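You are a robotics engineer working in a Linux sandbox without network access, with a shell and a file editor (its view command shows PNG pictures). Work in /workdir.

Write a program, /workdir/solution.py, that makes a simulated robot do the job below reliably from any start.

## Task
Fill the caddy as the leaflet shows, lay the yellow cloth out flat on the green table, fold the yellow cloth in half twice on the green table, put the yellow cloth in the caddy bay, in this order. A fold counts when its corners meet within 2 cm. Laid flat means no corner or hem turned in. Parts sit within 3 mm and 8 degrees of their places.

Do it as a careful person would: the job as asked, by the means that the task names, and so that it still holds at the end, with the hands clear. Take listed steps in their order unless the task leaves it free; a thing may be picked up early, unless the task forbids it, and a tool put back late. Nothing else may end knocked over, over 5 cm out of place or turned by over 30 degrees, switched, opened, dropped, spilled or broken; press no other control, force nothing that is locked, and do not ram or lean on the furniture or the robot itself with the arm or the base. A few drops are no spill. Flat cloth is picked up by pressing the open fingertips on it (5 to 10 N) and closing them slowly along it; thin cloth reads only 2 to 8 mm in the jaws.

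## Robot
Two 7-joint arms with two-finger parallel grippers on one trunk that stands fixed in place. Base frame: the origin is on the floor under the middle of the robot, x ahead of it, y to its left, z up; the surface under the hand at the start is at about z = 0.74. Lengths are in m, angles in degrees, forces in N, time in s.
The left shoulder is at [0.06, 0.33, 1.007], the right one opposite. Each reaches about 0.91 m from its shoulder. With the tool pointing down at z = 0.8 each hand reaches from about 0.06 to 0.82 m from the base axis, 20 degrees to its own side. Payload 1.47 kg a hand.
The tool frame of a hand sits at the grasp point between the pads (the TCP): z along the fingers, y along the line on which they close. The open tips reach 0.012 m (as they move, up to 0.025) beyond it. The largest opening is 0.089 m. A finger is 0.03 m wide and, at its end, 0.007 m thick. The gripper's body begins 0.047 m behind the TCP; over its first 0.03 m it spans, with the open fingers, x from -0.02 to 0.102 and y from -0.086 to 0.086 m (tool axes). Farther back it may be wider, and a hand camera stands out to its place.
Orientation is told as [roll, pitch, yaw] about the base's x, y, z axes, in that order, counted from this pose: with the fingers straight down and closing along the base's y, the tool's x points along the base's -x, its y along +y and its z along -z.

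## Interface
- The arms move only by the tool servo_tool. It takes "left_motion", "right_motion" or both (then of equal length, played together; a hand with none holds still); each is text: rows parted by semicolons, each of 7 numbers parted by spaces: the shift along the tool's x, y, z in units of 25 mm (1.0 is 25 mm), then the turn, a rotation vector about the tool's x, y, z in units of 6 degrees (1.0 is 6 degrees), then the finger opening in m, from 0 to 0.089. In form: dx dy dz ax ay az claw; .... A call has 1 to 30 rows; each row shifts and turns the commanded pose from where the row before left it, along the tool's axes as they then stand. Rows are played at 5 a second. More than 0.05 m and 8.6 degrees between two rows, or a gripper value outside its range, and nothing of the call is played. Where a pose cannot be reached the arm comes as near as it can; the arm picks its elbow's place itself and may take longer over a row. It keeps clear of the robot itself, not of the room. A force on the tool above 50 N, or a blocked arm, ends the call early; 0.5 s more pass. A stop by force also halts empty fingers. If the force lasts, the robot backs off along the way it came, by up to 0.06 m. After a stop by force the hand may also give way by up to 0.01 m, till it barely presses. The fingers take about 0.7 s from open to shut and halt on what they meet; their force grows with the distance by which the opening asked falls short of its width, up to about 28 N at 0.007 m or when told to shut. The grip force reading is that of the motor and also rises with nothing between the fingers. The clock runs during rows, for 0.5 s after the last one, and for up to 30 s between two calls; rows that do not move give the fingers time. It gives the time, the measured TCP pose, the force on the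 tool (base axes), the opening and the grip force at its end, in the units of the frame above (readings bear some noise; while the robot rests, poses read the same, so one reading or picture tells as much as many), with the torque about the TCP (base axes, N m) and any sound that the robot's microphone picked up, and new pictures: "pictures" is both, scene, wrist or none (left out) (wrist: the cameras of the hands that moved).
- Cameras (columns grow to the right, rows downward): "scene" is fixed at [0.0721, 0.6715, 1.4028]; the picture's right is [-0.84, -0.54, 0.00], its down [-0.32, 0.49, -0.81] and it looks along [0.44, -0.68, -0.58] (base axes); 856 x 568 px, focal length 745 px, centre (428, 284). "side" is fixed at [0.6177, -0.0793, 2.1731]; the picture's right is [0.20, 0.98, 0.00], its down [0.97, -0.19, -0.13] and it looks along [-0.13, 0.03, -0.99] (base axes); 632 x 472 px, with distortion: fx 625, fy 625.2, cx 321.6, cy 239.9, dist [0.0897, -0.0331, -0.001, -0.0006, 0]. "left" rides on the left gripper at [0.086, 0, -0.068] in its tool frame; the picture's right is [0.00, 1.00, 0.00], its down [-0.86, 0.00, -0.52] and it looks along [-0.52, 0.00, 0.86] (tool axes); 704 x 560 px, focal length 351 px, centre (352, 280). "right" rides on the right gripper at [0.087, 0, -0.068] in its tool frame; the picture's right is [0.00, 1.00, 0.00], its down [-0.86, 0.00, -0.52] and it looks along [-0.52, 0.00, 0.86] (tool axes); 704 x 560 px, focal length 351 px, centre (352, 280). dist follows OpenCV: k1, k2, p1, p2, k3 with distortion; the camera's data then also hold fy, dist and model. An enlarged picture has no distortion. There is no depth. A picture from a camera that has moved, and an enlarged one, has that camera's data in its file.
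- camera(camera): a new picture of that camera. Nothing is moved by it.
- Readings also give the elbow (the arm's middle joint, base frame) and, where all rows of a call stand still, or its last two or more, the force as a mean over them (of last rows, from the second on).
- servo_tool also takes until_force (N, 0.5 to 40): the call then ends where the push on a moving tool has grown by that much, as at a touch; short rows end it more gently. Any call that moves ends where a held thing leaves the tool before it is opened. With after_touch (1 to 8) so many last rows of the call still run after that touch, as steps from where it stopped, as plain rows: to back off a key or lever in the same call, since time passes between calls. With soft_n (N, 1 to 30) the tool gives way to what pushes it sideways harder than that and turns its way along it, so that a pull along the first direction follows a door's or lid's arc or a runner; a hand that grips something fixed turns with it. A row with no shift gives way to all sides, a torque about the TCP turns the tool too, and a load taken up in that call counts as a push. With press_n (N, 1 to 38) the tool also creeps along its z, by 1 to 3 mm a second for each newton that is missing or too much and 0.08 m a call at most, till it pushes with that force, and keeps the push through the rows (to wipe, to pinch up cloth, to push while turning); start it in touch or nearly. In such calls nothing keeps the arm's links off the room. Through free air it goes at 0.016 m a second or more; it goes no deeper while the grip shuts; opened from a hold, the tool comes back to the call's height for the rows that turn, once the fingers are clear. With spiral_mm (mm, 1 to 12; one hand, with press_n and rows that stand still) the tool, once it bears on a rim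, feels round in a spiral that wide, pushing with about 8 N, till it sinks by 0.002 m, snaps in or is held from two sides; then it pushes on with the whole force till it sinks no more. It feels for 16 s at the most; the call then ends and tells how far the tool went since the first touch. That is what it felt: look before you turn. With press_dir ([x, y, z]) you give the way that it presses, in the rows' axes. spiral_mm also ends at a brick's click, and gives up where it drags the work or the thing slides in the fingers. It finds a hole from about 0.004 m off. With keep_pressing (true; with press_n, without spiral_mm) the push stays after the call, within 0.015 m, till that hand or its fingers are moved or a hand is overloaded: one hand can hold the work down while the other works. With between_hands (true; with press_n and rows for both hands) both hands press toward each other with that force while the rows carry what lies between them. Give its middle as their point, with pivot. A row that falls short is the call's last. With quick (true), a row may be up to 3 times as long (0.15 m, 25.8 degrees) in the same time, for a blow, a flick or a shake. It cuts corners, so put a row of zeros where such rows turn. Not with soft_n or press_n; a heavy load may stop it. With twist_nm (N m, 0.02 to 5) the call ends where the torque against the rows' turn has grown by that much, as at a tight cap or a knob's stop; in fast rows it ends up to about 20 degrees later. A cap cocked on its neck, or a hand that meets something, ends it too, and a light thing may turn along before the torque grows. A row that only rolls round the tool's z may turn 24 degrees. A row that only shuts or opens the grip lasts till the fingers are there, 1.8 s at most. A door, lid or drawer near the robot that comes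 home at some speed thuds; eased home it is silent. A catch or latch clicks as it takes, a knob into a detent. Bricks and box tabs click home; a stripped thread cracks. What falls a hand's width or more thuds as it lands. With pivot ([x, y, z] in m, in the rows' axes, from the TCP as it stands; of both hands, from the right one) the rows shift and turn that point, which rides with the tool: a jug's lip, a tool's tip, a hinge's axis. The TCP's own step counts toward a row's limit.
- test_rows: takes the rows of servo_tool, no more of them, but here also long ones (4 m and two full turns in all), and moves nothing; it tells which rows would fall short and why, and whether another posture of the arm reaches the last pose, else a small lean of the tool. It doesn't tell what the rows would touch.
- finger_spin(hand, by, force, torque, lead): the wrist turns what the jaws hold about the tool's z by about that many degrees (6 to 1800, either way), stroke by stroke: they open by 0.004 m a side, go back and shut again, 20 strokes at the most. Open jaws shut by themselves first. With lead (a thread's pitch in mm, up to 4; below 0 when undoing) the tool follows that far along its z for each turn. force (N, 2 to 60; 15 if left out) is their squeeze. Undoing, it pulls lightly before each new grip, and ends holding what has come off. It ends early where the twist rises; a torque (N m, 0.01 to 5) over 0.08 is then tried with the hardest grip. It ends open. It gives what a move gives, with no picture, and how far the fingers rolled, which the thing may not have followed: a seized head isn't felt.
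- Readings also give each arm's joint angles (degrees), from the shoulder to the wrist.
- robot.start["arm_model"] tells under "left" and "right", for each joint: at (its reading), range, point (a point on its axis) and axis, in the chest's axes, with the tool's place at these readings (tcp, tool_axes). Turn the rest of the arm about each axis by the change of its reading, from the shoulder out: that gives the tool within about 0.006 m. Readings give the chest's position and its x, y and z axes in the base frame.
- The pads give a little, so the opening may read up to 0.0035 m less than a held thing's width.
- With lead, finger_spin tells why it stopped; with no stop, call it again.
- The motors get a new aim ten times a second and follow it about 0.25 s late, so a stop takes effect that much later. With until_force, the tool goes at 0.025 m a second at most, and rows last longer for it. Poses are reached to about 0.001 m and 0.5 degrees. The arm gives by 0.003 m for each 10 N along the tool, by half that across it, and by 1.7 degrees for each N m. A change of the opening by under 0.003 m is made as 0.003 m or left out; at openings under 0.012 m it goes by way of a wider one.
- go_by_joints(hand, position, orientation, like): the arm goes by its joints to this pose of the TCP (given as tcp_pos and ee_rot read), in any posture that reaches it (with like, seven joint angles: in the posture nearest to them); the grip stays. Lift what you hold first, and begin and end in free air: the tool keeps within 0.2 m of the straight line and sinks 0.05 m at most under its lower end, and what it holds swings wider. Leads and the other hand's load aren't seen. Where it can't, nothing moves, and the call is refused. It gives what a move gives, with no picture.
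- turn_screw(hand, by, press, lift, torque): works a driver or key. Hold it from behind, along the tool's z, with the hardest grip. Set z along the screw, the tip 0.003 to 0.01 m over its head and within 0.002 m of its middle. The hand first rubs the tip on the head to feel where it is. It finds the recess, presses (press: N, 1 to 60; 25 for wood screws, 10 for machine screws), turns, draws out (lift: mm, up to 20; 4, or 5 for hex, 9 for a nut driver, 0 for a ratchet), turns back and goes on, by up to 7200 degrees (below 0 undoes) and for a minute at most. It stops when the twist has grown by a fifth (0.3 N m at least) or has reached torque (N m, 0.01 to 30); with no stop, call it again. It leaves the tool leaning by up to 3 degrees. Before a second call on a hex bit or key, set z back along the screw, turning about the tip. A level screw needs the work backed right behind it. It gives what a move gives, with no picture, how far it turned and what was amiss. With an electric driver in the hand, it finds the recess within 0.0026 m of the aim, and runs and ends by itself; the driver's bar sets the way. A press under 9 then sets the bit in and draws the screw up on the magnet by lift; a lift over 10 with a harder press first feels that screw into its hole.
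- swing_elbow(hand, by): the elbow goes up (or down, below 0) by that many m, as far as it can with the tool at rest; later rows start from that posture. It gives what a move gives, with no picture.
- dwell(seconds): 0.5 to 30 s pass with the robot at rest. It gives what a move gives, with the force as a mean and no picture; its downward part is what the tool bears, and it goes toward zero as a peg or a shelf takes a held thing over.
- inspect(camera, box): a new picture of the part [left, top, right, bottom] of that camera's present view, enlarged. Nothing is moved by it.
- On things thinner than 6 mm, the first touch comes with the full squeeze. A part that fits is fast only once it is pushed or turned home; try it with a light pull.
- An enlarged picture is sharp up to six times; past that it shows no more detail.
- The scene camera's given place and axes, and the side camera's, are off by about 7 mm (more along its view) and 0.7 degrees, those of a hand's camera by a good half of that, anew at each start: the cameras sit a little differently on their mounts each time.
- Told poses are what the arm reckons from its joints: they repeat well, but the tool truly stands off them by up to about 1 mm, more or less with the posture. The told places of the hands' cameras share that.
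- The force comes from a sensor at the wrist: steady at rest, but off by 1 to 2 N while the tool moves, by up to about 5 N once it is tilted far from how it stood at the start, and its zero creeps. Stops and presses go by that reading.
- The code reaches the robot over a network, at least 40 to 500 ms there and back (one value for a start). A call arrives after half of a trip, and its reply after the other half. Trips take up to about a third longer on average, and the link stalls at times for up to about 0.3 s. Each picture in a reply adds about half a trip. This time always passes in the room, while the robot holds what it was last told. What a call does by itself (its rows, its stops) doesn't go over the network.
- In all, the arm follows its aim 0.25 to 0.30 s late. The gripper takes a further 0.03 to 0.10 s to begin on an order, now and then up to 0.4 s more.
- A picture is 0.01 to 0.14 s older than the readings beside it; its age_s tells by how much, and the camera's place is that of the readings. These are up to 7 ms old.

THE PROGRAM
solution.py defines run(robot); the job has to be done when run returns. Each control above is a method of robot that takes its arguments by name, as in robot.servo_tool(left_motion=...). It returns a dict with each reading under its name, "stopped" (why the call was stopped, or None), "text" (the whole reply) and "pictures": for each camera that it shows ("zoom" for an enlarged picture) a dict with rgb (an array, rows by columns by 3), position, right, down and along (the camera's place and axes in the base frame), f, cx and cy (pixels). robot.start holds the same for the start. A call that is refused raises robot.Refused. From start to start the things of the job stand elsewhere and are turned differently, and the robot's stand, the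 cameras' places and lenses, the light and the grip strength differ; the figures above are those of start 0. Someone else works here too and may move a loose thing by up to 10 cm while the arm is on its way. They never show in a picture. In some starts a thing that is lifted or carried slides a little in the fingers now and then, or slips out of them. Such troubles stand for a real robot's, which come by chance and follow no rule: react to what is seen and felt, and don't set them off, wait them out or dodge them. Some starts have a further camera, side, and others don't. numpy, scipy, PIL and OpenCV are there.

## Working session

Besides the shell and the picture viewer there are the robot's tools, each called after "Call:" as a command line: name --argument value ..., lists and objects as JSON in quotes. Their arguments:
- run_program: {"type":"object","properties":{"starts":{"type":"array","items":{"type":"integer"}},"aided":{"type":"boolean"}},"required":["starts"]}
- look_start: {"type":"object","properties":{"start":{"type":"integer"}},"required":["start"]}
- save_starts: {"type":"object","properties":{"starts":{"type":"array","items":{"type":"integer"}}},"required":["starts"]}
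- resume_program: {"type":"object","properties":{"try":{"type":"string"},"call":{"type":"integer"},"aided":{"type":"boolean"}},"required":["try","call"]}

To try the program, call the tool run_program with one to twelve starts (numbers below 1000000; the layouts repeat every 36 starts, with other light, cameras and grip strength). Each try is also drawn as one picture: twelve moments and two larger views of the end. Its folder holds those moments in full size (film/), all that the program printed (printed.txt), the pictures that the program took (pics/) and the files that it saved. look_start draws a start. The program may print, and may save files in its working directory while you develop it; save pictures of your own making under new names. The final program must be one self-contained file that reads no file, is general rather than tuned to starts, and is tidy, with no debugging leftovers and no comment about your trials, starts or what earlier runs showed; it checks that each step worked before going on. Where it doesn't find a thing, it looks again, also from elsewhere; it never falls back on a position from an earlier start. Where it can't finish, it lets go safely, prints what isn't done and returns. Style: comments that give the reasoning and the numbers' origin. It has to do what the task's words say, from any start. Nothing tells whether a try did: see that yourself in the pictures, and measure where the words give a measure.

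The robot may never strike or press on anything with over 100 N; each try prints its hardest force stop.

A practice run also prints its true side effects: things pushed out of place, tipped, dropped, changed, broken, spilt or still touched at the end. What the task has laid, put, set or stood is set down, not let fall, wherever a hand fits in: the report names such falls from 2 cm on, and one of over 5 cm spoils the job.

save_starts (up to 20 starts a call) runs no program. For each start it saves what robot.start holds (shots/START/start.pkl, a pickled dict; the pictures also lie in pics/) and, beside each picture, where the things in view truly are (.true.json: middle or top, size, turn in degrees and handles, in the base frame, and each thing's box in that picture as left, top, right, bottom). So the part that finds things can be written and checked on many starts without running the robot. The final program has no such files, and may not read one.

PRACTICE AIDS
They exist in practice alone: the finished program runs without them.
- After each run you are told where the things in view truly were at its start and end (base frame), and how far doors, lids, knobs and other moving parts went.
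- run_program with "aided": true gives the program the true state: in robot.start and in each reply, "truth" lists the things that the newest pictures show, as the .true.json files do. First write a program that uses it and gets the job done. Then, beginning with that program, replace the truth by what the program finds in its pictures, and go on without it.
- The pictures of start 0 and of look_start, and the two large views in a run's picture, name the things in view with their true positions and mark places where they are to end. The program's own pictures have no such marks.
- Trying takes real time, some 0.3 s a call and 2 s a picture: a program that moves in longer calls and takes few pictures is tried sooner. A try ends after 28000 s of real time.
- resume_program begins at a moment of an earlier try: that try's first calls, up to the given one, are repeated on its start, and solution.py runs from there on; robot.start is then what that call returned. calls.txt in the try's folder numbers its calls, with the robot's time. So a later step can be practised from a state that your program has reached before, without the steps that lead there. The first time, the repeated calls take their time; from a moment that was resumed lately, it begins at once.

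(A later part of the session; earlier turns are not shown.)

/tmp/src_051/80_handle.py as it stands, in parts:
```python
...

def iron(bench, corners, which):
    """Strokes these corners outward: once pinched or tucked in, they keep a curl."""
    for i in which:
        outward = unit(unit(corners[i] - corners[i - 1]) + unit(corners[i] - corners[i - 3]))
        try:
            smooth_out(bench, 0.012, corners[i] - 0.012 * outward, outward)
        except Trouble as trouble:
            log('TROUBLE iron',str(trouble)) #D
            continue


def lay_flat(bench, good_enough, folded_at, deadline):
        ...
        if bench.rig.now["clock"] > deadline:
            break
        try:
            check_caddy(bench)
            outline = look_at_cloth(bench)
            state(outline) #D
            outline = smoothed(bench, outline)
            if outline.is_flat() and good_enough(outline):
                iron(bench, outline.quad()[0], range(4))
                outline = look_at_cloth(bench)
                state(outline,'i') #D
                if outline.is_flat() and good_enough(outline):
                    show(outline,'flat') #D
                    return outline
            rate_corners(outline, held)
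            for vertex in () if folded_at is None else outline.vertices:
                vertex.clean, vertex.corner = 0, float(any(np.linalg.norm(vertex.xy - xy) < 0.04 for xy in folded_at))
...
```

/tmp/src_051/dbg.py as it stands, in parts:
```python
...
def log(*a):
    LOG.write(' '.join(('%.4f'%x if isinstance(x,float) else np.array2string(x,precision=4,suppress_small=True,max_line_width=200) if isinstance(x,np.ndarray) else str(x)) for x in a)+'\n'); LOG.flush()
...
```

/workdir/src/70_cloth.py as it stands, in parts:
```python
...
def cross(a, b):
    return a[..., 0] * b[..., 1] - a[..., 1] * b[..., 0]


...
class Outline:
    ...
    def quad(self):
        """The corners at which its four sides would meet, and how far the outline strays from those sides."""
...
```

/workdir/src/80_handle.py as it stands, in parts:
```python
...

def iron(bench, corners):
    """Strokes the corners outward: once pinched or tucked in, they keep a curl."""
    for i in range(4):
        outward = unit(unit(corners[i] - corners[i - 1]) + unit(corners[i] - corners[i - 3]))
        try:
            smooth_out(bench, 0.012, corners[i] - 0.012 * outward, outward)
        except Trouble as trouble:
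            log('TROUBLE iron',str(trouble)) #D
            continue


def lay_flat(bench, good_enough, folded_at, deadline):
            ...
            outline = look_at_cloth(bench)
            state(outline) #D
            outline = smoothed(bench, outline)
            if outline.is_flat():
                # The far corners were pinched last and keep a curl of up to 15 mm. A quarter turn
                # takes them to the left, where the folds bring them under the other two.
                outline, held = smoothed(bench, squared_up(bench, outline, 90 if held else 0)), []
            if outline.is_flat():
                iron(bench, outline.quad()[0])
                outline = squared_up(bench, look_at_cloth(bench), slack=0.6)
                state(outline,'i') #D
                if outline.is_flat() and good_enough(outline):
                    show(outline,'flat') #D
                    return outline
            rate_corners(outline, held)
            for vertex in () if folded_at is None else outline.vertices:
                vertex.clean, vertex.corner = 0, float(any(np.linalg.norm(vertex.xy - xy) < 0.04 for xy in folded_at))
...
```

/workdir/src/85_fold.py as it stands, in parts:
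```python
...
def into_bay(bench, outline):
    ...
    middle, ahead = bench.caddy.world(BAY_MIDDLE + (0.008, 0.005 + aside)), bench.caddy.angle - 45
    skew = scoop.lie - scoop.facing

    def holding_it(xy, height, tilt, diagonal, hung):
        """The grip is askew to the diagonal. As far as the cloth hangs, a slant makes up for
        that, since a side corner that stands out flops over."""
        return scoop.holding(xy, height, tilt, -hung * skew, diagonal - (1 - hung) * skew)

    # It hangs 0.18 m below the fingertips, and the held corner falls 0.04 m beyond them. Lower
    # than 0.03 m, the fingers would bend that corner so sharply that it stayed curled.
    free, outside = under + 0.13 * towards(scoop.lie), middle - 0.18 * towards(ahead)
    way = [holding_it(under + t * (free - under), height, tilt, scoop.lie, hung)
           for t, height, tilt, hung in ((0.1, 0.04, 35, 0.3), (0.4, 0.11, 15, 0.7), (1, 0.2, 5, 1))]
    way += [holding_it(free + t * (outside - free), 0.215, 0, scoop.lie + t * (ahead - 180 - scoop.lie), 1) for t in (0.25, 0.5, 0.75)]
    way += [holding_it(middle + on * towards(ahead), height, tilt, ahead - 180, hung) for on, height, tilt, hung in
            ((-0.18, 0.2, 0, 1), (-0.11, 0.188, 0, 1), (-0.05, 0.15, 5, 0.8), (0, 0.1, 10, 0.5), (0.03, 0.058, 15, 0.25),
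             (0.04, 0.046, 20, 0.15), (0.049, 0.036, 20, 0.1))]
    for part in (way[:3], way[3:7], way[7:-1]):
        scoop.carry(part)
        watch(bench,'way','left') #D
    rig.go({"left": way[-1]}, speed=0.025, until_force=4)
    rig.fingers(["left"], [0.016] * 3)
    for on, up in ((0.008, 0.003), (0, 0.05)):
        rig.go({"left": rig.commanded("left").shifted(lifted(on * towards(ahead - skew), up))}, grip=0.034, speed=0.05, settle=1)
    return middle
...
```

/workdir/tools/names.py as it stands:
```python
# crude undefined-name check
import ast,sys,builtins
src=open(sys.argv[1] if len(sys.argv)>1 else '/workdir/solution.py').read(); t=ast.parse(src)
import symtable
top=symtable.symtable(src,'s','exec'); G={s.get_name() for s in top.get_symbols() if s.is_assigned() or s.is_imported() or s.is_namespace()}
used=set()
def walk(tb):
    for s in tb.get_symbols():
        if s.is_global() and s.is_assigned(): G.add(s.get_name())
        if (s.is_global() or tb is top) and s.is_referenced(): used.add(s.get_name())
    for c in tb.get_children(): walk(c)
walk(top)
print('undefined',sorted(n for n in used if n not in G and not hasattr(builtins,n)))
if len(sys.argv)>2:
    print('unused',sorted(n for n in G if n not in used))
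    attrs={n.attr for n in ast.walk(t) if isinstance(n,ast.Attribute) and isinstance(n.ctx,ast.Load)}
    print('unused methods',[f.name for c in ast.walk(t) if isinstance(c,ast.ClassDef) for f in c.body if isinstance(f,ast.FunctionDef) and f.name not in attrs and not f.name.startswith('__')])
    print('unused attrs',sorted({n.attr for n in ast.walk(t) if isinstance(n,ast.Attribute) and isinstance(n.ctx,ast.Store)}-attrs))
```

Call:
run_program --starts '[37,39,43,46,48,52,58,60,65,68,69,71]' --aided true

```text
start 37: the program ran to its end; ended at 722 s after 378 calls; force stops 0; side effects: shine cloth is still touched; picture: runs/052_start37/film.png
truly, at the start (base frame, m): black cream jar middle [0.573, -0.269, 0.765], turned -172.0 degrees; brown cream jar middle [0.263, -0.174, 0.765], turned 69.0 degrees; red cream jar middle [0.678, -0.154, 0.765], turned 44.0 degrees; round dauber middle [0.604, -0.112, 0.775], turned 142.0 degrees; small cleaner bottle middle [0.417, -0.19, 0.796], turned -79.0 degrees; proofing spray can middle [0.48, -0.108, 0.801], turned 58.0 degrees; suede rubber pack middle [0.312, -0.285, 0.77], turned -115.0 degrees; lace pack middle [0.336, -0.128, 0.776], turned -49.0 degrees; yellow cloth middle [0.51, 0.366, 0.76], its own corners [[0.557, 0.44, 0.741], [0.567, 0.345, 0.741], [0.588, 0.327, 0.741], [0.411, 0.407, 0.741]], 21% lying open; green table top [0.57, 0.23, 0.74], turned -90.0 degrees; caddy bay top [0.373, 0.09, 0.746], turned -90.0 degrees; wooden caddy middle [0.43, 0.09, 0.758], turned -90.0 degrees; leaflet middle [0.763, 0.126, 0.873], turned -92.0 degrees
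truly, at the end (base frame, m): black cream jar middle [0.573, -0.269, 0.765], turned -172.0 degrees; brown cream jar middle [0.263, -0.174, 0.765], turned 69.0 degrees; red cream jar middle [0.678, -0.154, 0.765], turned 44.0 degrees; round dauber middle [0.604, -0.112, 0.775], turned 142.0 degrees; small cleaner bottle middle [0.417, -0.19, 0.796], turned -79.0 degrees; proofing spray can middle [0.48, -0.108, 0.801], turned 58.0 degrees; suede rubber pack middle [0.312, -0.285, 0.77], turned -115.0 degrees; lace pack middle [0.336, -0.128, 0.776], turned -49.0 degrees; yellow cloth middle [0.434, 0.465, 0.744], its own corners [[0.495, 0.313, 0.741], [0.339, 0.32, 0.746], [0.284, 0.604, 0.741], [0.576, 0.575, 0.744]], 75% lying open; green table top [0.57, 0.23, 0.74], turned -90.0 degrees; caddy bay top [0.373, 0.09, 0.746], turned -90.0 degrees; wooden caddy middle [0.43, 0.09, 0.758], turned -90.0 degrees
21 40 43 96 c93 s95 s96 q80 c80 s90 s95 s96 c94 i94 100 c98 s100 q76 c71 time

start 39: the program ran to its end; ended at 722 s after 366 calls; force stops 0; side effects: shine cloth is still touched; picture: runs/052_start39/film.png
truly, at the start (base frame, m): black cream jar middle [0.785, -0.209, 0.765], turned 72.0 degrees; brown cream jar middle [0.391, -0.19, 0.765], turned -124.0 degrees; red cream jar middle [0.455, -0.28, 0.765], turned 36.0 degrees; round dauber middle [0.661, -0.313, 0.775], turned -100.0 degrees; small cleaner bottle middle [0.661, -0.138, 0.796], turned -85.0 degrees; proofing spray can middle [0.466, -0.183, 0.801], turned 43.0 degrees; suede rubber pack middle [0.584, -0.277, 0.77], turned -149.0 degrees; lace pack middle [0.601, -0.185, 0.776], turned 95.0 degrees; yellow cloth middle [0.6, 0.43, 0.759], its own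 corners [[0.675, 0.483, 0.744], [0.644, 0.382, 0.742], [0.642, 0.367, 0.742], [0.534, 0.533, 0.741]], 22% lying open; green table top [0.67, 0.18, 0.74], turned -90.0 degrees; caddy bay top [0.473, 0.04, 0.746], turned -90.0 degrees; wooden caddy middle [0.53, 0.04, 0.758], turned -90.0 degrees; leaflet middle [0.838, 0.078, 0.873], turned -92.0 degrees
truly, at the end (base frame, m): black cream jar middle [0.785, -0.209, 0.765], turned 72.0 degrees; brown cream jar middle [0.391, -0.19, 0.765], turned -124.0 degrees; red cream jar middle [0.455, -0.28, 0.765], turned 36.0 degrees; round dauber middle [0.661, -0.313, 0.775], turned -100.0 degrees; small cleaner bottle middle [0.661, -0.138, 0.796], turned -85.0 degrees; proofing spray can middle [0.466, -0.183, 0.801], turned 43.0 degrees; suede rubber pack middle [0.584, -0.277, 0.77], turned -149.0 degrees; lace pack middle [0.601, -0.185, 0.776], turned 95.0 degrees; yellow cloth middle [0.368, 0.353, 0.951], its own corners [[0.37, 0.207, 1.07], [0.356, 0.23, 0.813], [0.374, 0.496, 0.803], [0.37, 0.494, 1.071]], 11% lying open; green table top [0.67, 0.18, 0.74], turned -90.0 degrees; caddy bay top [0.473, 0.04, 0.746], turned -90.0 degrees; wooden caddy middle [0.53, 0.04, 0.758], turned -90.0 degrees
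22 54 76 73 89 c79 s89 s92 s92 98 s99 q88 s95 s97 c96 i96 time

start 43: the program ran to its end; ended at 720 s after 415 calls; force stops 0; side effects: none; picture: runs/052_start43/film.png
truly, at the start (base frame, m): black cream jar middle [0.753, -0.417, 0.765], turned -43.0 degrees; brown cream jar middle [0.573, -0.312, 0.765], turned 8.0 degrees; red cream jar middle [0.492, -0.282, 0.765], turned -3.0 degrees; round dauber middle [0.656, -0.288, 0.775], turned 33.0 degrees; small cleaner bottle middle [0.624, -0.225, 0.796], turned 40.0 degrees; proofing spray can middle [0.725, -0.269, 0.801], turned -159.0 degrees; suede rubber pack middle [0.466, -0.369, 0.77], turned -104.0 degrees; lace pack middle [0.74, -0.342, 0.776], turned 3.0 degrees; yellow cloth middle [0.527, 0.28, 0.763], its own corners [[0.587, 0.342, 0.75], [0.581, 0.257, 0.742], [0.591, 0.266, 0.742], [0.407, 0.335, 0.747]], 21% lying open; green table top [0.72, 0.08, 0.74], turned -90.0 degrees; caddy bay top [0.522, -0.06, 0.746], turned -90.0 degrees; wooden caddy middle [0.58, -0.06, 0.758], turned -90.0 degrees
truly, at the end (base frame, m): black cream jar middle [0.753, -0.417, 0.765], turned -43.0 degrees; brown cream jar middle [0.573, -0.312, 0.765], turned 8.0 degrees; red cream jar middle [0.492, -0.282, 0.765], turned -3.0 degrees; round dauber middle [0.656, -0.288, 0.775], turned 33.0 degrees; small cleaner bottle middle [0.624, -0.225, 0.796], turned 40.0 degrees; proofing spray can middle [0.725, -0.269, 0.801], turned -159.0 degrees; suede rubber pack middle [0.466, -0.369, 0.77], turned -104.0 degrees; lace pack middle [0.74, -0.342, 0.776], turned 3.0 degrees; yellow cloth middle [0.57, 0.301, 0.742], its own corners [[0.671, 0.47, 0.752], [0.394, 0.406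, 0.746], [0.468, 0.122, 0.741], [0.742, 0.198, 0.747]], 96% lying open; green table top [0.72, 0.08, 0.74], turned -90.0 degrees; caddy bay top [0.522, -0.06, 0.746], turned -90.0 degrees; wooden caddy middle [0.58, -0.06, 0.758], turned -90.0 degrees; leaflet middle [0.894, -0.085, 0.873], turned -83.0 degrees
21 33 37 57 89 c88 s97 q79 c79 s87 s89 81 c72 s78 s79 81 c83 s87 s95 time

start 46: the program ran to its end; ended at 721 s after 406 calls; force stops 0; side effects: shine cloth is still touched; picture: runs/052_start46/film.png
truly, at the start (base frame, m): black cream jar middle [0.67, -0.421, 0.765], turned 136.0 degrees; brown cream jar middle [0.455, -0.289, 0.765], turned 56.0 degrees; red cream jar middle [0.367, -0.279, 0.765], turned -143.0 degrees; round dauber middle [0.576, -0.37, 0.775], turned -34.0 degrees; small cleaner bottle middle [0.685, -0.349, 0.796], turned 38.0 degrees; proofing spray can middle [0.499, -0.412, 0.801], turned -108.0 degrees; suede rubber pack middle [0.624, -0.289, 0.77], turned -96.0 degrees; lace pack middle [0.443, -0.351, 0.776], turned -164.0 degrees; yellow cloth middle [0.523, 0.193, 0.76], its own corners [[0.569, 0.258, 0.755], [0.576, 0.184, 0.742], [0.587, 0.166, 0.748], [0.406, 0.228, 0.741]], 21% lying open; green table top [0.67, 0.03, 0.74], turned -90.0 degrees; caddy bay top [0.472, -0.11, 0.746], turned -90.0 degrees; wooden caddy middle [0.53, -0.11, 0.758], turned -90.0 degrees; leaflet middle [0.804, -0.041, 0.873], turned -89.0 degrees
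truly, at the end (base frame, m): black cream jar middle [0.67, -0.421, 0.765], turned 136.0 degrees; brown cream jar middle [0.455, -0.289, 0.765], turned 56.0 degrees; red cream jar middle [0.367, -0.279, 0.765], turned -143.0 degrees; round dauber middle [0.576, -0.37, 0.775], turned -34.0 degrees; small cleaner bottle middle [0.685, -0.349, 0.796], turned 38.0 degrees; proofing spray can middle [0.499, -0.412, 0.801], turned -108.0 degrees; suede rubber pack middle [0.624, -0.289, 0.77], turned -96.0 degrees; lace pack middle [0.443, -0.351, 0.776], turned -164.0 degrees; yellow cloth middle [0.505, 0.255, 0.742], its own corners [[0.37, 0.096, 0.741], [0.355, 0.389, 0.742], [0.62, 0.405, 0.751], [0.607, 0.142, 0.741]], 90% lying open; green table top [0.67, 0.03, 0.74], turned -90.0 degrees; caddy bay top [0.472, -0.11, 0.746], turned -90.0 degrees; leaflet middle [0.804, -0.041, 0.873], turned -89.0 degrees; wooden caddy middle [0.53, -0.11, 0.758], turned -90.0 degrees
21 41 58 93 s97 q79 c78 s82 s79 89 c89 s94 s95 85 s95 s96 q71 98 time

start 48: the program ran to its end; ended at 685 s after 335 calls; force stops 0; side effects: none; picture: runs/052_start48/film.png
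truly, at the start (base frame, m): black cream jar middle [0.804, -0.425, 0.765], turned 168.0 degrees; brown cream jar middle [0.54, -0.301, 0.765], turned 88.0 degrees; red cream jar middle [0.636, -0.335, 0.765], turned 30.0 degrees; round dauber middle [0.474, -0.336, 0.775], turned -173.0 degrees; small cleaner bottle middle [0.404, -0.414, 0.796], turned -71.0 degrees; proofing spray can middle [0.554, -0.459, 0.801], turned -133.0 degrees; suede rubber pack middle [0.46, -0.446, 0.77], turned 75.0 degrees; lace pack middle [0.703, -0.272, 0.776], turned 176.0 degrees; yellow cloth middle [0.628, 0.207, 0.759], its own corners [[0.697, 0.29, 0.748], [0.675, 0.187, 0.741], [0.687, 0.128, 0.742], [0.52, 0.276, 0.741]], 27% lying open; green table top [0.67, 0.03, 0.74], turned -90.0 degrees; caddy bay top [0.472, -0.11, 0.746], turned -90.0 degrees; wooden caddy middle [0.53, -0.11, 0.758], turned -90.0 degrees
truly, at the end (base frame, m): black cream jar middle [0.804, -0.425, 0.765], turned 168.0 degrees; brown cream jar middle [0.54, -0.301, 0.765], turned 88.0 degrees; red cream jar middle [0.636, -0.335, 0.765], turned 30.0 degrees; round dauber middle [0.474, -0.336, 0.775], turned -173.0 degrees; small cleaner bottle middle [0.404, -0.414, 0.796], turned -71.0 degrees; proofing spray can middle [0.554, -0.459, 0.801], turned -133.0 degrees; suede rubber pack middle [0.46, -0.446, 0.77], turned 75.0 degrees; lace pack middle [0.703, -0.272, 0.776], turned 176.0 degrees; yellow cloth middle [0.468, -0.106, 0.75], its own corners [[0.543, -0.173, 0.754], [0.54, -0.174, 0.754], [0.539, -0.176, 0.747], [0.542, -0.165, 0.754]], 27% lying open; green table top [0.67, 0.03, 0.74], turned -90.0 degrees; caddy bay top [0.472, -0.11, 0.746], turned -90.0 degrees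; wooden caddy middle [0.53, -0.11, 0.758], turned -90.0 degrees; leaflet middle [0.848, -0.143, 0.873], turned -89.0 degrees
27 39 74 97 s99 q95 s97 s97 c97 i97 F1 2/16 (5) w2.9 F2 9 (8) M0 t-0.6 w5.2 BAY 13 (11) M8 t-0.7 [] DONE 677
BAY 13 (11)

start 52: the program ran to its end; ended at 722 s after 363 calls; force stops 0; side effects: shine cloth is still touched; picture: runs/052_start52/film.png
truly, at the start (base frame, m): black cream jar middle [0.62, -0.311, 0.765], turned 138.0 degrees; brown cream jar middle [0.313, -0.379, 0.765], turned -138.0 degrees; red cream jar middle [0.526, -0.342, 0.765], turned 27.0 degrees; round dauber middle [0.496, -0.411, 0.775], turned 161.0 degrees; small cleaner bottle middle [0.62, -0.107, 0.796], turned -67.0 degrees; proofing spray can middle [0.348, -0.241, 0.801], turned -41.0 degrees; suede rubber pack middle [0.577, -0.187, 0.77], turned -162.0 degrees; lace pack middle [0.463, -0.207, 0.776], turned -102.0 degrees; yellow cloth middle [0.432, 0.283, 0.761], its own corners [[0.475, 0.357, 0.751], [0.493, 0.262, 0.741], [0.501, 0.239, 0.754], [0.307, 0.302, 0.741]], 22% lying open; green table top [0.57, 0.13, 0.74], turned -90.0 degrees; caddy bay top [0.372, -0.01, 0.746], turned -90.0 degrees; wooden caddy middle [0.43, -0.01, 0.758], turned -90.0 degrees; leaflet middle [0.762, -0.034, 0.873], turned -90.0 degrees
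truly, at the end (base frame, m): black cream jar middle [0.62, -0.311, 0.765], turned 138.0 degrees; brown cream jar middle [0.313, -0.379, 0.765], turned -138.0 degrees; red cream jar middle [0.526, -0.342, 0.765], turned 27.0 degrees; round dauber middle [0.496, -0.411, 0.775], turned 161.0 degrees; small cleaner bottle middle [0.62, -0.107, 0.796], turned -67.0 degrees; proofing spray can middle [0.348, -0.241, 0.801], turned -41.0 degrees; suede rubber pack middle [0.577, -0.187, 0.77], turned -162.0 degrees; lace pack middle [0.463, -0.207, 0.776], turned -102.0 degrees; yellow cloth middle [0.396, 0.351, 0.743], its own corners [[0.531, 0.507, 0.748], [0.254, 0.467, 0.741], [0.289, 0.195, 0.741], [0.55, 0.245, 0.743]], 93% lying open; green table top [0.57, 0.13, 0.74], turned -90.0 degrees; caddy bay top [0.372, -0.01, 0.746], turned -90.0 degrees; wooden caddy middle [0.43, -0.01, 0.758], turned -90.0 degrees; leaflet middle [0.762, -0.034, 0.873], turned -90.0 degrees
22 41 44 37 65 95 c91 s96 q75 95 c97 s98 q74 97 c95 s98 s98 time

start 58: the program ran to its end; ended at 721 s after 409 calls; force stops 0; side effects: none; picture: runs/052_start58/film.png
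truly, at the start (base frame, m): black cream jar middle [0.585, -0.49, 0.765], turned -153.0 degrees; brown cream jar middle [0.725, -0.497, 0.765], turned 105.0 degrees; red cream jar middle [0.623, -0.571, 0.765], turned -126.0 degrees; round dauber middle [0.512, -0.527, 0.775], turned -57.0 degrees; small cleaner bottle middle [0.662, -0.657, 0.796], turned -3.0 degrees; proofing spray can middle [0.822, -0.448, 0.801], turned -92.0 degrees; suede rubber pack middle [0.603, -0.694, 0.77], turned -98.0 degrees; lace pack middle [0.548, -0.618, 0.776], turned 26.0 degrees; yellow cloth middle [0.606, 0.038, 0.762], its own corners [[0.681, 0.099, 0.759], [0.646, -0.001, 0.741], [0.658, -0.017, 0.748], [0.503, 0.118, 0.741]], 21% lying open; green table top [0.77, -0.17, 0.74], turned -90.0 degrees; caddy bay top [0.572, -0.31, 0.746], turned -90.0 degrees; wooden caddy middle [0.63, -0.31, 0.758], turned -90.0 degrees
truly, at the end (base frame, m): black cream jar middle [0.585, -0.49, 0.765], turned -153.0 degrees; brown cream jar middle [0.725, -0.497, 0.765], turned 105.0 degrees; red cream jar middle [0.623, -0.571, 0.765], turned -126.0 degrees; round dauber middle [0.512, -0.527, 0.775], turned -57.0 degrees; small cleaner bottle middle [0.662, -0.657, 0.796], turned -3.0 degrees; proofing spray can middle [0.822, -0.448, 0.801], turned -92.0 degrees; suede rubber pack middle [0.603, -0.694, 0.77], turned -98.0 degrees; lace pack middle [0.548, -0.618, 0.776], turned 26.0 degrees; yellow cloth middle [0.604, 0.073, 0.745], its own corners [[0.435, 0.015, 0.741], [0.469, 0.209, 0.755], [0.761, 0.175, 0.759], [0.705, -0.098, 0.744]], 83% lying open; green table top [0.77, -0.17, 0.74], turned -90.0 degrees; caddy bay top [0.572, -0.31, 0.746], turned -90.0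 degrees; wooden caddy middle [0.63, -0.31, 0.758], turned -90.0 degrees
21 51 74 94 c92 s95 100 c98 s99 q75 97 c91 s93 s95 s95 97 c97 s98 95 c94 s98 q81 c83 time

start 60: the program ran to its end; ended at 722 s after 415 calls; force stops 0; side effects: none; picture: runs/052_start60/film.png
truly, at the start (base frame, m): black cream jar middle [0.789, -0.265, 0.765], turned 133.0 degrees; brown cream jar middle [0.389, -0.227, 0.765], turned -92.0 degrees; red cream jar middle [0.378, -0.135, 0.765], turned 68.0 degrees; round dauber middle [0.547, -0.195, 0.775], turned 102.0 degrees; small cleaner bottle middle [0.621, -0.143, 0.796], turned 103.0 degrees; proofing spray can middle [0.407, -0.337, 0.801], turned 54.0 degrees; suede rubber pack middle [0.575, -0.323, 0.77], turned 0.0 degrees; lace pack middle [0.453, -0.156, 0.776], turned -151.0 degrees; yellow cloth middle [0.541, 0.348, 0.763], its own corners [[0.621, 0.357, 0.767], [0.576, 0.298, 0.741], [0.576, 0.291, 0.752], [0.47, 0.448, 0.741]], 21% lying open; green table top [0.67, 0.18, 0.74], turned -90.0 degrees; caddy bay top [0.472, 0.04, 0.746], turned -90.0 degrees; wooden caddy middle [0.53, 0.04, 0.758], turned -90.0 degrees
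truly, at the end (base frame, m): black cream jar middle [0.789, -0.265, 0.765], turned 133.0 degrees; brown cream jar middle [0.389, -0.227, 0.765], turned -92.0 degrees; red cream jar middle [0.378, -0.135, 0.765], turned 68.0 degrees; round dauber middle [0.547, -0.195, 0.775], turned 102.0 degrees; small cleaner bottle middle [0.621, -0.143, 0.796], turned 103.0 degrees; proofing spray can middle [0.407, -0.337, 0.801], turned 54.0 degrees; suede rubber pack middle [0.575, -0.323, 0.77], turned 0.0 degrees; lace pack middle [0.453, -0.156, 0.776], turned -151.0 degrees; yellow cloth middle [0.502, 0.407, 0.742], its own corners [[0.661, 0.283, 0.745], [0.624, 0.568, 0.741], [0.343, 0.534, 0.741], [0.377, 0.248, 0.749]], 97% lying open; green table top [0.67, 0.18, 0.74], turned -90.0 degrees; caddy bay top [0.472, 0.04, 0.746], turned -90.0 degrees; wooden caddy middle [0.53, 0.04, 0.758], turned -90.0 degrees
21 42 80 c79 s62 97 c96 s98 q85 c80 s86 s88 98 s97 ! stopped in row 13 (right 53 78 c66 s71 98 c95 time

start 65: the program ran to its end; ended at 721 s after 411 calls; force stops 0; side effects: shine cloth is still touched; picture: runs/052_start65/film.png
truly, at the start (base frame, m): black cream jar middle [0.779, -0.397, 0.765], turned 149.0 degrees; brown cream jar middle [0.521, -0.452, 0.765], turned -72.0 degrees; red cream jar middle [0.554, -0.534, 0.765], turned 7.0 degrees; round dauber middle [0.598, -0.386, 0.775], turned 52.0 degrees; small cleaner bottle middle [0.576, -0.606, 0.796], turned 82.0 degrees; proofing spray can middle [0.756, -0.494, 0.801], turned -158.0 degrees; suede rubber pack middle [0.425, -0.405, 0.77], turned 76.0 degrees; lace pack middle [0.358, -0.479, 0.776], turned 53.0 degrees; yellow cloth middle [0.538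, 0.152, 0.761], its own corners [[0.639, 0.181, 0.761], [0.58, 0.102, 0.743], [0.574, 0.086, 0.741], [0.479, 0.257, 0.741]], 23% lying open; green table top [0.67, -0.07, 0.74], turned -90.0 degrees; caddy bay top [0.472, -0.21, 0.746], turned -90.0 degrees; wooden caddy middle [0.53, -0.21, 0.758], turned -90.0 degrees; leaflet middle [0.819, -0.128, 0.873], turned -89.0 degrees
truly, at the end (base frame, m): black cream jar middle [0.779, -0.397, 0.765], turned 149.0 degrees; brown cream jar middle [0.521, -0.452, 0.765], turned -72.0 degrees; red cream jar middle [0.554, -0.534, 0.765], turned 7.0 degrees; round dauber middle [0.598, -0.386, 0.775], turned 52.0 degrees; small cleaner bottle middle [0.576, -0.606, 0.796], turned 82.0 degrees; proofing spray can middle [0.756, -0.494, 0.801], turned -158.0 degrees; suede rubber pack middle [0.425, -0.405, 0.77], turned 76.0 degrees; lace pack middle [0.358, -0.479, 0.776], turned 53.0 degrees; yellow cloth middle [0.522, 0.119, 0.742], its own corners [[0.663, -0.028, 0.754], [0.667, 0.264, 0.752], [0.377, 0.266, 0.741], [0.374, -0.027, 0.742]], 98% lying open; green table top [0.67, -0.07, 0.74], turned -90.0 degrees; caddy bay top [0.472, -0.21, 0.746], turned -90.0 degrees; wooden caddy middle [0.53, -0.21, 0.758], turned -90.0 degrees; leaflet middle [0.819, -0.128, 0.873], turned -89.0 degrees
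23 33 73 96 s98 q78 c79 s80 85 s81 79 c76 s83 s91 s96 s95 97 s98 time

start 68: the program ran to its end; ended at 721 s after 356 calls; force stops 0; side effects: none; picture: runs/052_start68/film.png
truly, at the start (base frame, m): black cream jar middle [0.839, -0.334, 0.765], turned 25.0 degrees; brown cream jar middle [0.637, -0.324, 0.765], turned -114.0 degrees; red cream jar middle [0.483, -0.365, 0.765], turned 21.0 degrees; round dauber middle [0.665, -0.235, 0.775], turned 143.0 degrees; small cleaner bottle middle [0.58, -0.211, 0.796], turned 49.0 degrees; proofing spray can middle [0.748, -0.24, 0.801], turned -146.0 degrees; suede rubber pack middle [0.672, -0.407, 0.77], turned -102.0 degrees; lace pack middle [0.5, -0.267, 0.776], turned -67.0 degrees; yellow cloth middle [0.625, 0.32, 0.759], its own corners [[0.703, 0.343, 0.759], [0.649, 0.287, 0.741], [0.668, 0.262, 0.741], [0.555, 0.417, 0.741]], 21% lying open; green table top [0.77, 0.13, 0.74], turned -90.0 degrees; caddy bay top [0.572, -0.01, 0.746], turned -90.0 degrees; wooden caddy middle [0.63, -0.01, 0.758], turned -90.0 degrees
truly, at the end (base frame, m): black cream jar middle [0.839, -0.334, 0.765], turned 25.0 degrees; brown cream jar middle [0.637, -0.324, 0.765], turned -114.0 degrees; red cream jar middle [0.483, -0.365, 0.765], turned 21.0 degrees; round dauber middle [0.665, -0.235, 0.775], turned 143.0 degrees; small cleaner bottle middle [0.58, -0.211, 0.796], turned 49.0 degrees; proofing spray can middle [0.748, -0.24, 0.801], turned -146.0 degrees; suede rubber pack middle [0.672, -0.407, 0.77], turned -102.0 degrees; lace pack middle [0.5, -0.267, 0.776], turned -67.0 degrees; yellow cloth middle [0.596, 0.335, 0.743], its own corners [[0.434, 0.466, 0.741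], [0.711, 0.48, 0.756], [0.718, 0.2, 0.75], [0.488, 0.173, 0.741]], 85% lying open; green table top [0.77, 0.13, 0.74], turned -90.0 degrees; caddy bay top [0.572, -0.01, 0.746], turned -90.0 degrees; wooden caddy middle [0.63, -0.01, 0.758], turned -90.0 degrees
21 49 84 c93 s97 q72 80 c71 s77 s85 s84 99 c96 s97 q71 85 c82 s85 time

start 69: the program ran to its end; ended at 721 s after 377 calls; force stops 0; side effects: shine cloth is still touched; picture: runs/052_start69/film.png
truly, at the start (base frame, m): black cream jar middle [0.526, -0.316, 0.765], turned 177.0 degrees; brown cream jar middle [0.752, -0.35, 0.765], turned 61.0 degrees; red cream jar middle [0.567, -0.442, 0.765], turned 176.0 degrees; round dauber middle [0.831, -0.243, 0.775], turned -57.0 degrees; small cleaner bottle middle [0.522, -0.172, 0.796], turned -77.0 degrees; proofing spray can middle [0.405, -0.18, 0.801], turned 60.0 degrees; suede rubber pack middle [0.68, -0.324, 0.77], turned -97.0 degrees; lace pack middle [0.741, -0.206, 0.776], turned 148.0 degrees; yellow cloth middle [0.53, 0.315, 0.76], its own corners [[0.601, 0.367, 0.762], [0.584, 0.271, 0.741], [0.58, 0.253, 0.744], [0.446, 0.408, 0.741]], 22% lying open; green table top [0.67, 0.13, 0.74], turned -90.0 degrees; caddy bay top [0.472, -0.01, 0.746], turned -90.0 degrees; wooden caddy middle [0.53, -0.01, 0.758], turned -90.0 degrees
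truly, at the end (base frame, m): black cream jar middle [0.526, -0.316, 0.765], turned 177.0 degrees; brown cream jar middle [0.752, -0.35, 0.765], turned 61.0 degrees; red cream jar middle [0.567, -0.442, 0.765], turned 176.0 degrees; round dauber middle [0.831, -0.243, 0.775], turned -57.0 degrees; small cleaner bottle middle [0.522, -0.172, 0.796], turned -77.0 degrees; proofing spray can middle [0.405, -0.18, 0.801], turned 60.0 degrees; suede rubber pack middle [0.68, -0.324, 0.77], turned -97.0 degrees; lace pack middle [0.741, -0.206, 0.776], turned 148.0 degrees; yellow cloth middle [0.524, 0.311, 0.742], its own corners [[0.38, 0.16, 0.741], [0.372, 0.45, 0.751], [0.667, 0.463, 0.741], [0.672, 0.17, 0.745]], 99% lying open; green table top [0.67, 0.13, 0.74], turned -90.0 degrees; caddy bay top [0.472, -0.01, 0.746], turned -90.0 degrees; wooden caddy middle [0.53, -0.01, 0.758], turned -90.0 degrees; leaflet middle [0.897, 0.037, 0.873], turned -92.0 degrees
22 41 45 48 49 56 79 c81 s86 s90 s97 q79 c79 s91 s94 s94 98 time

start 71: the program ran to its end; ended at 721 s after 412 calls; force stops 0; side effects: shine cloth is still touched; picture: runs/052_start71/film.png
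truly, at the start (base frame, m): black cream jar middle [0.671, -0.326, 0.765], turned -100.0 degrees; brown cream jar middle [0.341, -0.381, 0.765], turned 180.0 degrees; red cream jar middle [0.564, -0.375, 0.765], turned 120.0 degrees; round dauber middle [0.284, -0.235, 0.775], turned -167.0 degrees; small cleaner bottle middle [0.528, -0.194, 0.796], turned 161.0 degrees; proofing spray can middle [0.479, -0.277, 0.801], turned 79.0 degrees; suede rubber pack middle [0.332, -0.303, 0.77], turned -46.0 degrees; lace pack middle [0.369, -0.191, 0.776], turned -135.0 degrees; yellow cloth middle [0.428, 0.387, 0.762], its own corners [[0.504, 0.431, 0.743], [0.465, 0.35, 0.741], [0.485, 0.332, 0.756], [0.346, 0.49, 0.744]], 20% lying open; green table top [0.57, 0.13, 0.74], turned -90.0 degrees; caddy bay top [0.372, -0.01, 0.746], turned -90.0 degrees; wooden caddy middle [0.43, -0.01, 0.758], turned -90.0 degrees
truly, at the end (base frame, m): black cream jar middle [0.671, -0.326, 0.765], turned -100.0 degrees; brown cream jar middle [0.341, -0.381, 0.765], turned 180.0 degrees; red cream jar middle [0.564, -0.375, 0.765], turned 120.0 degrees; round dauber middle [0.284, -0.235, 0.775], turned -167.0 degrees; small cleaner bottle middle [0.528, -0.194, 0.796], turned 161.0 degrees; proofing spray can middle [0.479, -0.277, 0.801], turned 79.0 degrees; suede rubber pack middle [0.332, -0.303, 0.77], turned -46.0 degrees; lace pack middle [0.369, -0.191, 0.776], turned -135.0 degrees; yellow cloth middle [0.476, 0.321, 0.743], its own corners [[0.332, 0.467, 0.751], [0.359, 0.204, 0.741], [0.596, 0.173, 0.746], [0.596, 0.442, 0.771]], 92% lying open; green table top [0.57, 0.13, 0.74], turned -90.0 degrees; caddy bay top [0.372, -0.01, 0.746], turned -90.0 degrees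; wooden caddy middle [0.43, -0.01, 0.758], turned -90.0 degrees; leaflet middle [0.795, -0.062, 0.873], turned -90.0 degrees
20 50 52 53 90 c82 s87 s88 80 c75 s84 s86 96 c94 s93 96 c95 s97 s98 time
```

```bash
cd /workdir && cp src/85_fold.py /tmp/85_052.py && cp /tmp/src_051/80_handle.py /tmp/src_051/70_cloth.py src/ && cp /tmp/src_051/85_fold.py src/ && python3 - <<'EOF'
p='src/85_fold.py'; s=open(p).read()
s=s.replace('''(0.03, 0.058, 15, 0.25),
             *(((0.04, 0.046, 20, 0.15), (0.049, 0.036, 20, 0.1)) if VAR else ((0.048, 0.032, 15, 0.1), (0.058, 0.018, 15, 0))))]''','''(0.03, 0.058, 15, 0.25),
             (0.04, 0.046, 20, 0.15), (0.049, 0.036, 20, 0.1))]''')
s=s.replace('''    # It hangs 0.18 m below the fingertips, and the held corner falls 0.04 m beyond them.
''','''    # It hangs 0.18 m below the fingertips, and the held corner falls 0.04 m beyond them. Lower
    # than 0.03 m, the fingers would bend that corner so sharply that it stayed curled.
''')
open(p,'w').write(s)
p='src/80_handle.py'; s=open(p).read()
s=s.replace("iron(bench, outline.quad()[0], range(4))","iron(bench, outline.quad()[0])").replace('''def iron(bench, corners, which):
    """Strokes these corners outward: once pinched or tucked in, they keep a curl."""
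    for i in which:''','''def iron(bench, corners):
    """Strokes the corners outward: once pinched or tucked in, they keep a curl."""
    for i in range(4):''')
open(p,'w').write(s)
EOF
cat > /tmp/curl2.py <<'EOF'
import glob,re,numpy as np
rows=[]
def area(c): return np.cross(c[2,:2]-c[0,:2],c[3,:2]-c[1,:2])
for lg in sorted(glob.glob('runs/04*/log.txt')+glob.glob('runs/05[01]*/log.txt')):
    prev=None; laid=None; steps={}
    for l in open(lg):
        if l.startswith('   PRESS'): w=l.split(); steps[w[1]]=float(w[2])
        if l.startswith('   LAID'):
            w=eval(l[8:l.index(']')+1]); le=[np.array(eval(x)) for x in re.findall(r'array\((\[[^]]*\])\)',l)]
            laid=dict(w=w,lean=le[::-1] if 0 else le,before=prev,steps=dict(steps),first=None)
        if l.startswith('STATE') and '[[' in l:
            c=np.array(eval(l[l.index('[['):]))
            if laid and laid['first'] is None: laid['first']=c
            if ' i [[' in l and laid:
                m=c.mean(0); idx={n:int(np.argmax((c-m)[:,:2]@d)) for n,d in dict(A=(-1,-1),B=(1,-1),C=(-1,1),D=(1,1)).items()}
                b=laid['before']; flip=area(b)*area(c)<0; rel=abs(area(b))/2/0.087
                for k,(n,h) in enumerate((('D','left'),('B','right'))):
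                    rows.append((n,lg[5:-8],1000*(c[idx[n],2]-.741),1000*(laid['first'][idx[n],2]-.741),flip,rel,1000*laid['w'][k],laid['lean'][k][0],laid['steps'].get(h,-1)))
                laid=None
            prev=c
for n in 'BD':
  for flip in (0,1):
    for hem in (0,1):
        r=[x for x in rows if x[0]==n and x[4]==flip and (x[8]>0)==hem]
        print(n,'flip',flip,'hem',hem,len(r),'mean %.1f'%np.mean([x[2] for x in r] or [0]),' '.join('%.0f(w%.1f,l%.0f)'%(x[2],x[6],x[7]) for x in sorted(r,key=lambda x:x[6])))
EOF
python3 /tmp/curl2.py 2>/dev/null
```

```text
B flip 0 hem 0 1 mean 2.0 2(w2.9,l21)
B flip 0 hem 1 4 mean 0.0 0(w2.7,l43) 0(w2.8,l18) 0(w2.8,l0) 0(w2.8,l18)
B flip 1 hem 0 7 mean 7.9 4(w2.0,l28) 1(w2.1,l3) 5(w2.5,l23) 27(w2.6,l20) 15(w2.7,l31) 3(w2.7,l20) 0(w4.0,l20)
B flip 1 hem 1 49 mean 5.9 2(w1.5,l18) 0(w1.9,l15) 0(w1.9,l23) 0(w1.9,l10) 1(w1.9,l23) 0(w2.0,l-0) 0(w2.0,l12) 0(w2.0,l23) 10(w2.1,l43) 8(w2.1,l17) 0(w2.1,l17) 0(w2.1,l6) 5(w2.3,l39) 0(w2.3,l23) 6(w2.4,l18) 0(w2.4,l18) 6(w2.4,l23) 14(w2.4,l37) 9(w2.4,l23) 1(w2.4,l-0) 11(w2.5,l9) 11(w2.5,l11) 10(w2.5,l15) 11(w2.5,l-0) 9(w2.7,l10) 12(w2.7,l10) 10(w2.7,l0) 0(w2.7,l10) 12(w2.7,l-0) 10(w2.7,l38) 10(w2.7,l21) 0(w2.8,l15) 10(w2.8,l20) 15(w2.8,l11) 7(w2.8,l16) 8(w2.8,l16) 13(w2.8,l11) 5(w2.8,l20) 4(w2.9,l5) 1(w2.9,l6) 4(w2.9,l5) 7(w2.9,l3) 15(w2.9,l11) 13(w2.9,l39) 0(w3.1,l23) 6(w3.2,l23) 0(w3.2,l21) 7(w3.2,l10) 6(w3.6,l11)
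D flip 0 hem 0 0 mean 0.0 
D flip 0 hem 1 5 mean 2.8 0(w2.7,l0) 7(w2.8,l-0) 0(w2.8,l-0) 3(w2.8,l0) 4(w2.9,l0)
D flip 1 hem 0 14 mean 8.9 10(w1.9,l-0) 6(w2.0,l0) 0(w2.0,l0) 19(w2.3,l0) 0(w2.5,l-0) 8(w2.5,l-0) 24(w2.7,l-0) 0(w2.7,l-0) 19(w2.8,l11) 0(w2.9,l-0) 18(w3.2,l-0) 19(w3.5,l0) 0(w3.7,l-0) 2(w4.2,l0)
D flip 1 hem 1 42 mean 7.1 0(w1.9,l-0) 0(w1.9,l0) 2(w1.9,l8) 0(w2.0,l8) 3(w2.0,l7) 1(w2.0,l0) 10(w2.1,l-0) 1(w2.1,l-0) 0(w2.3,l-0) 10(w2.3,l-0) 8(w2.3,l-0) 11(w2.4,l0) 12(w2.5,l-0) 10(w2.5,l-0) 8(w2.7,l-0) 10(w2.7,l-0) 5(w2.7,l0) 8(w2.7,l0) 4(w2.7,l-0) 8(w2.7,l0) 12(w2.8,l0) 2(w2.8,l-0) 7(w2.8,l-0) 10(w2.8,l-0) 9(w2.8,l-0) 11(w2.8,l0) 9(w2.8,l-0) 1(w2.8,l0) 0(w2.8,l-0) 10(w2.9,l-0) 8(w2.9,l-0) 8(w3.1,l0) 10(w3.2,l0) 10(w3.2,l-0) 12(w3.2,l-0) 16(w3.2,l0) 10(w3.2,l0) 4(w6.7,l-0) 3(w7.3,l-0) 24(w8.1,l-0) 9(w8.4,l7) 4(w11.6,l0)
```

```bash
cd /workdir && ls && wc -l src/* && cat tools/final.sh
```

```text
exp1.py
exp2.py
exp3.py
exp4.py
exp5.py
exp6.py
exp7.py
lib0.py
log.txt
pics
runs
shots
solution.py
src
start0
tools
v
   318 src/10_core.py
    50 src/20_see.py
   160 src/30_caddy.py
   204 src/40_parts.py
   148 src/50_bench.py
   351 src/60_fill.py
   124 src/70_cloth.py
   530 src/80_handle.py
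   336 src/85_fold.py
    70 src/88_job.py
    93 src/dbg.py
     4 src/layouts.py
  2388 total
#!/bin/bash
cd /workdir; cat src/[1-8]*.py | grep -v '#D$' > $1; python3 tools/names.py $1 x
```

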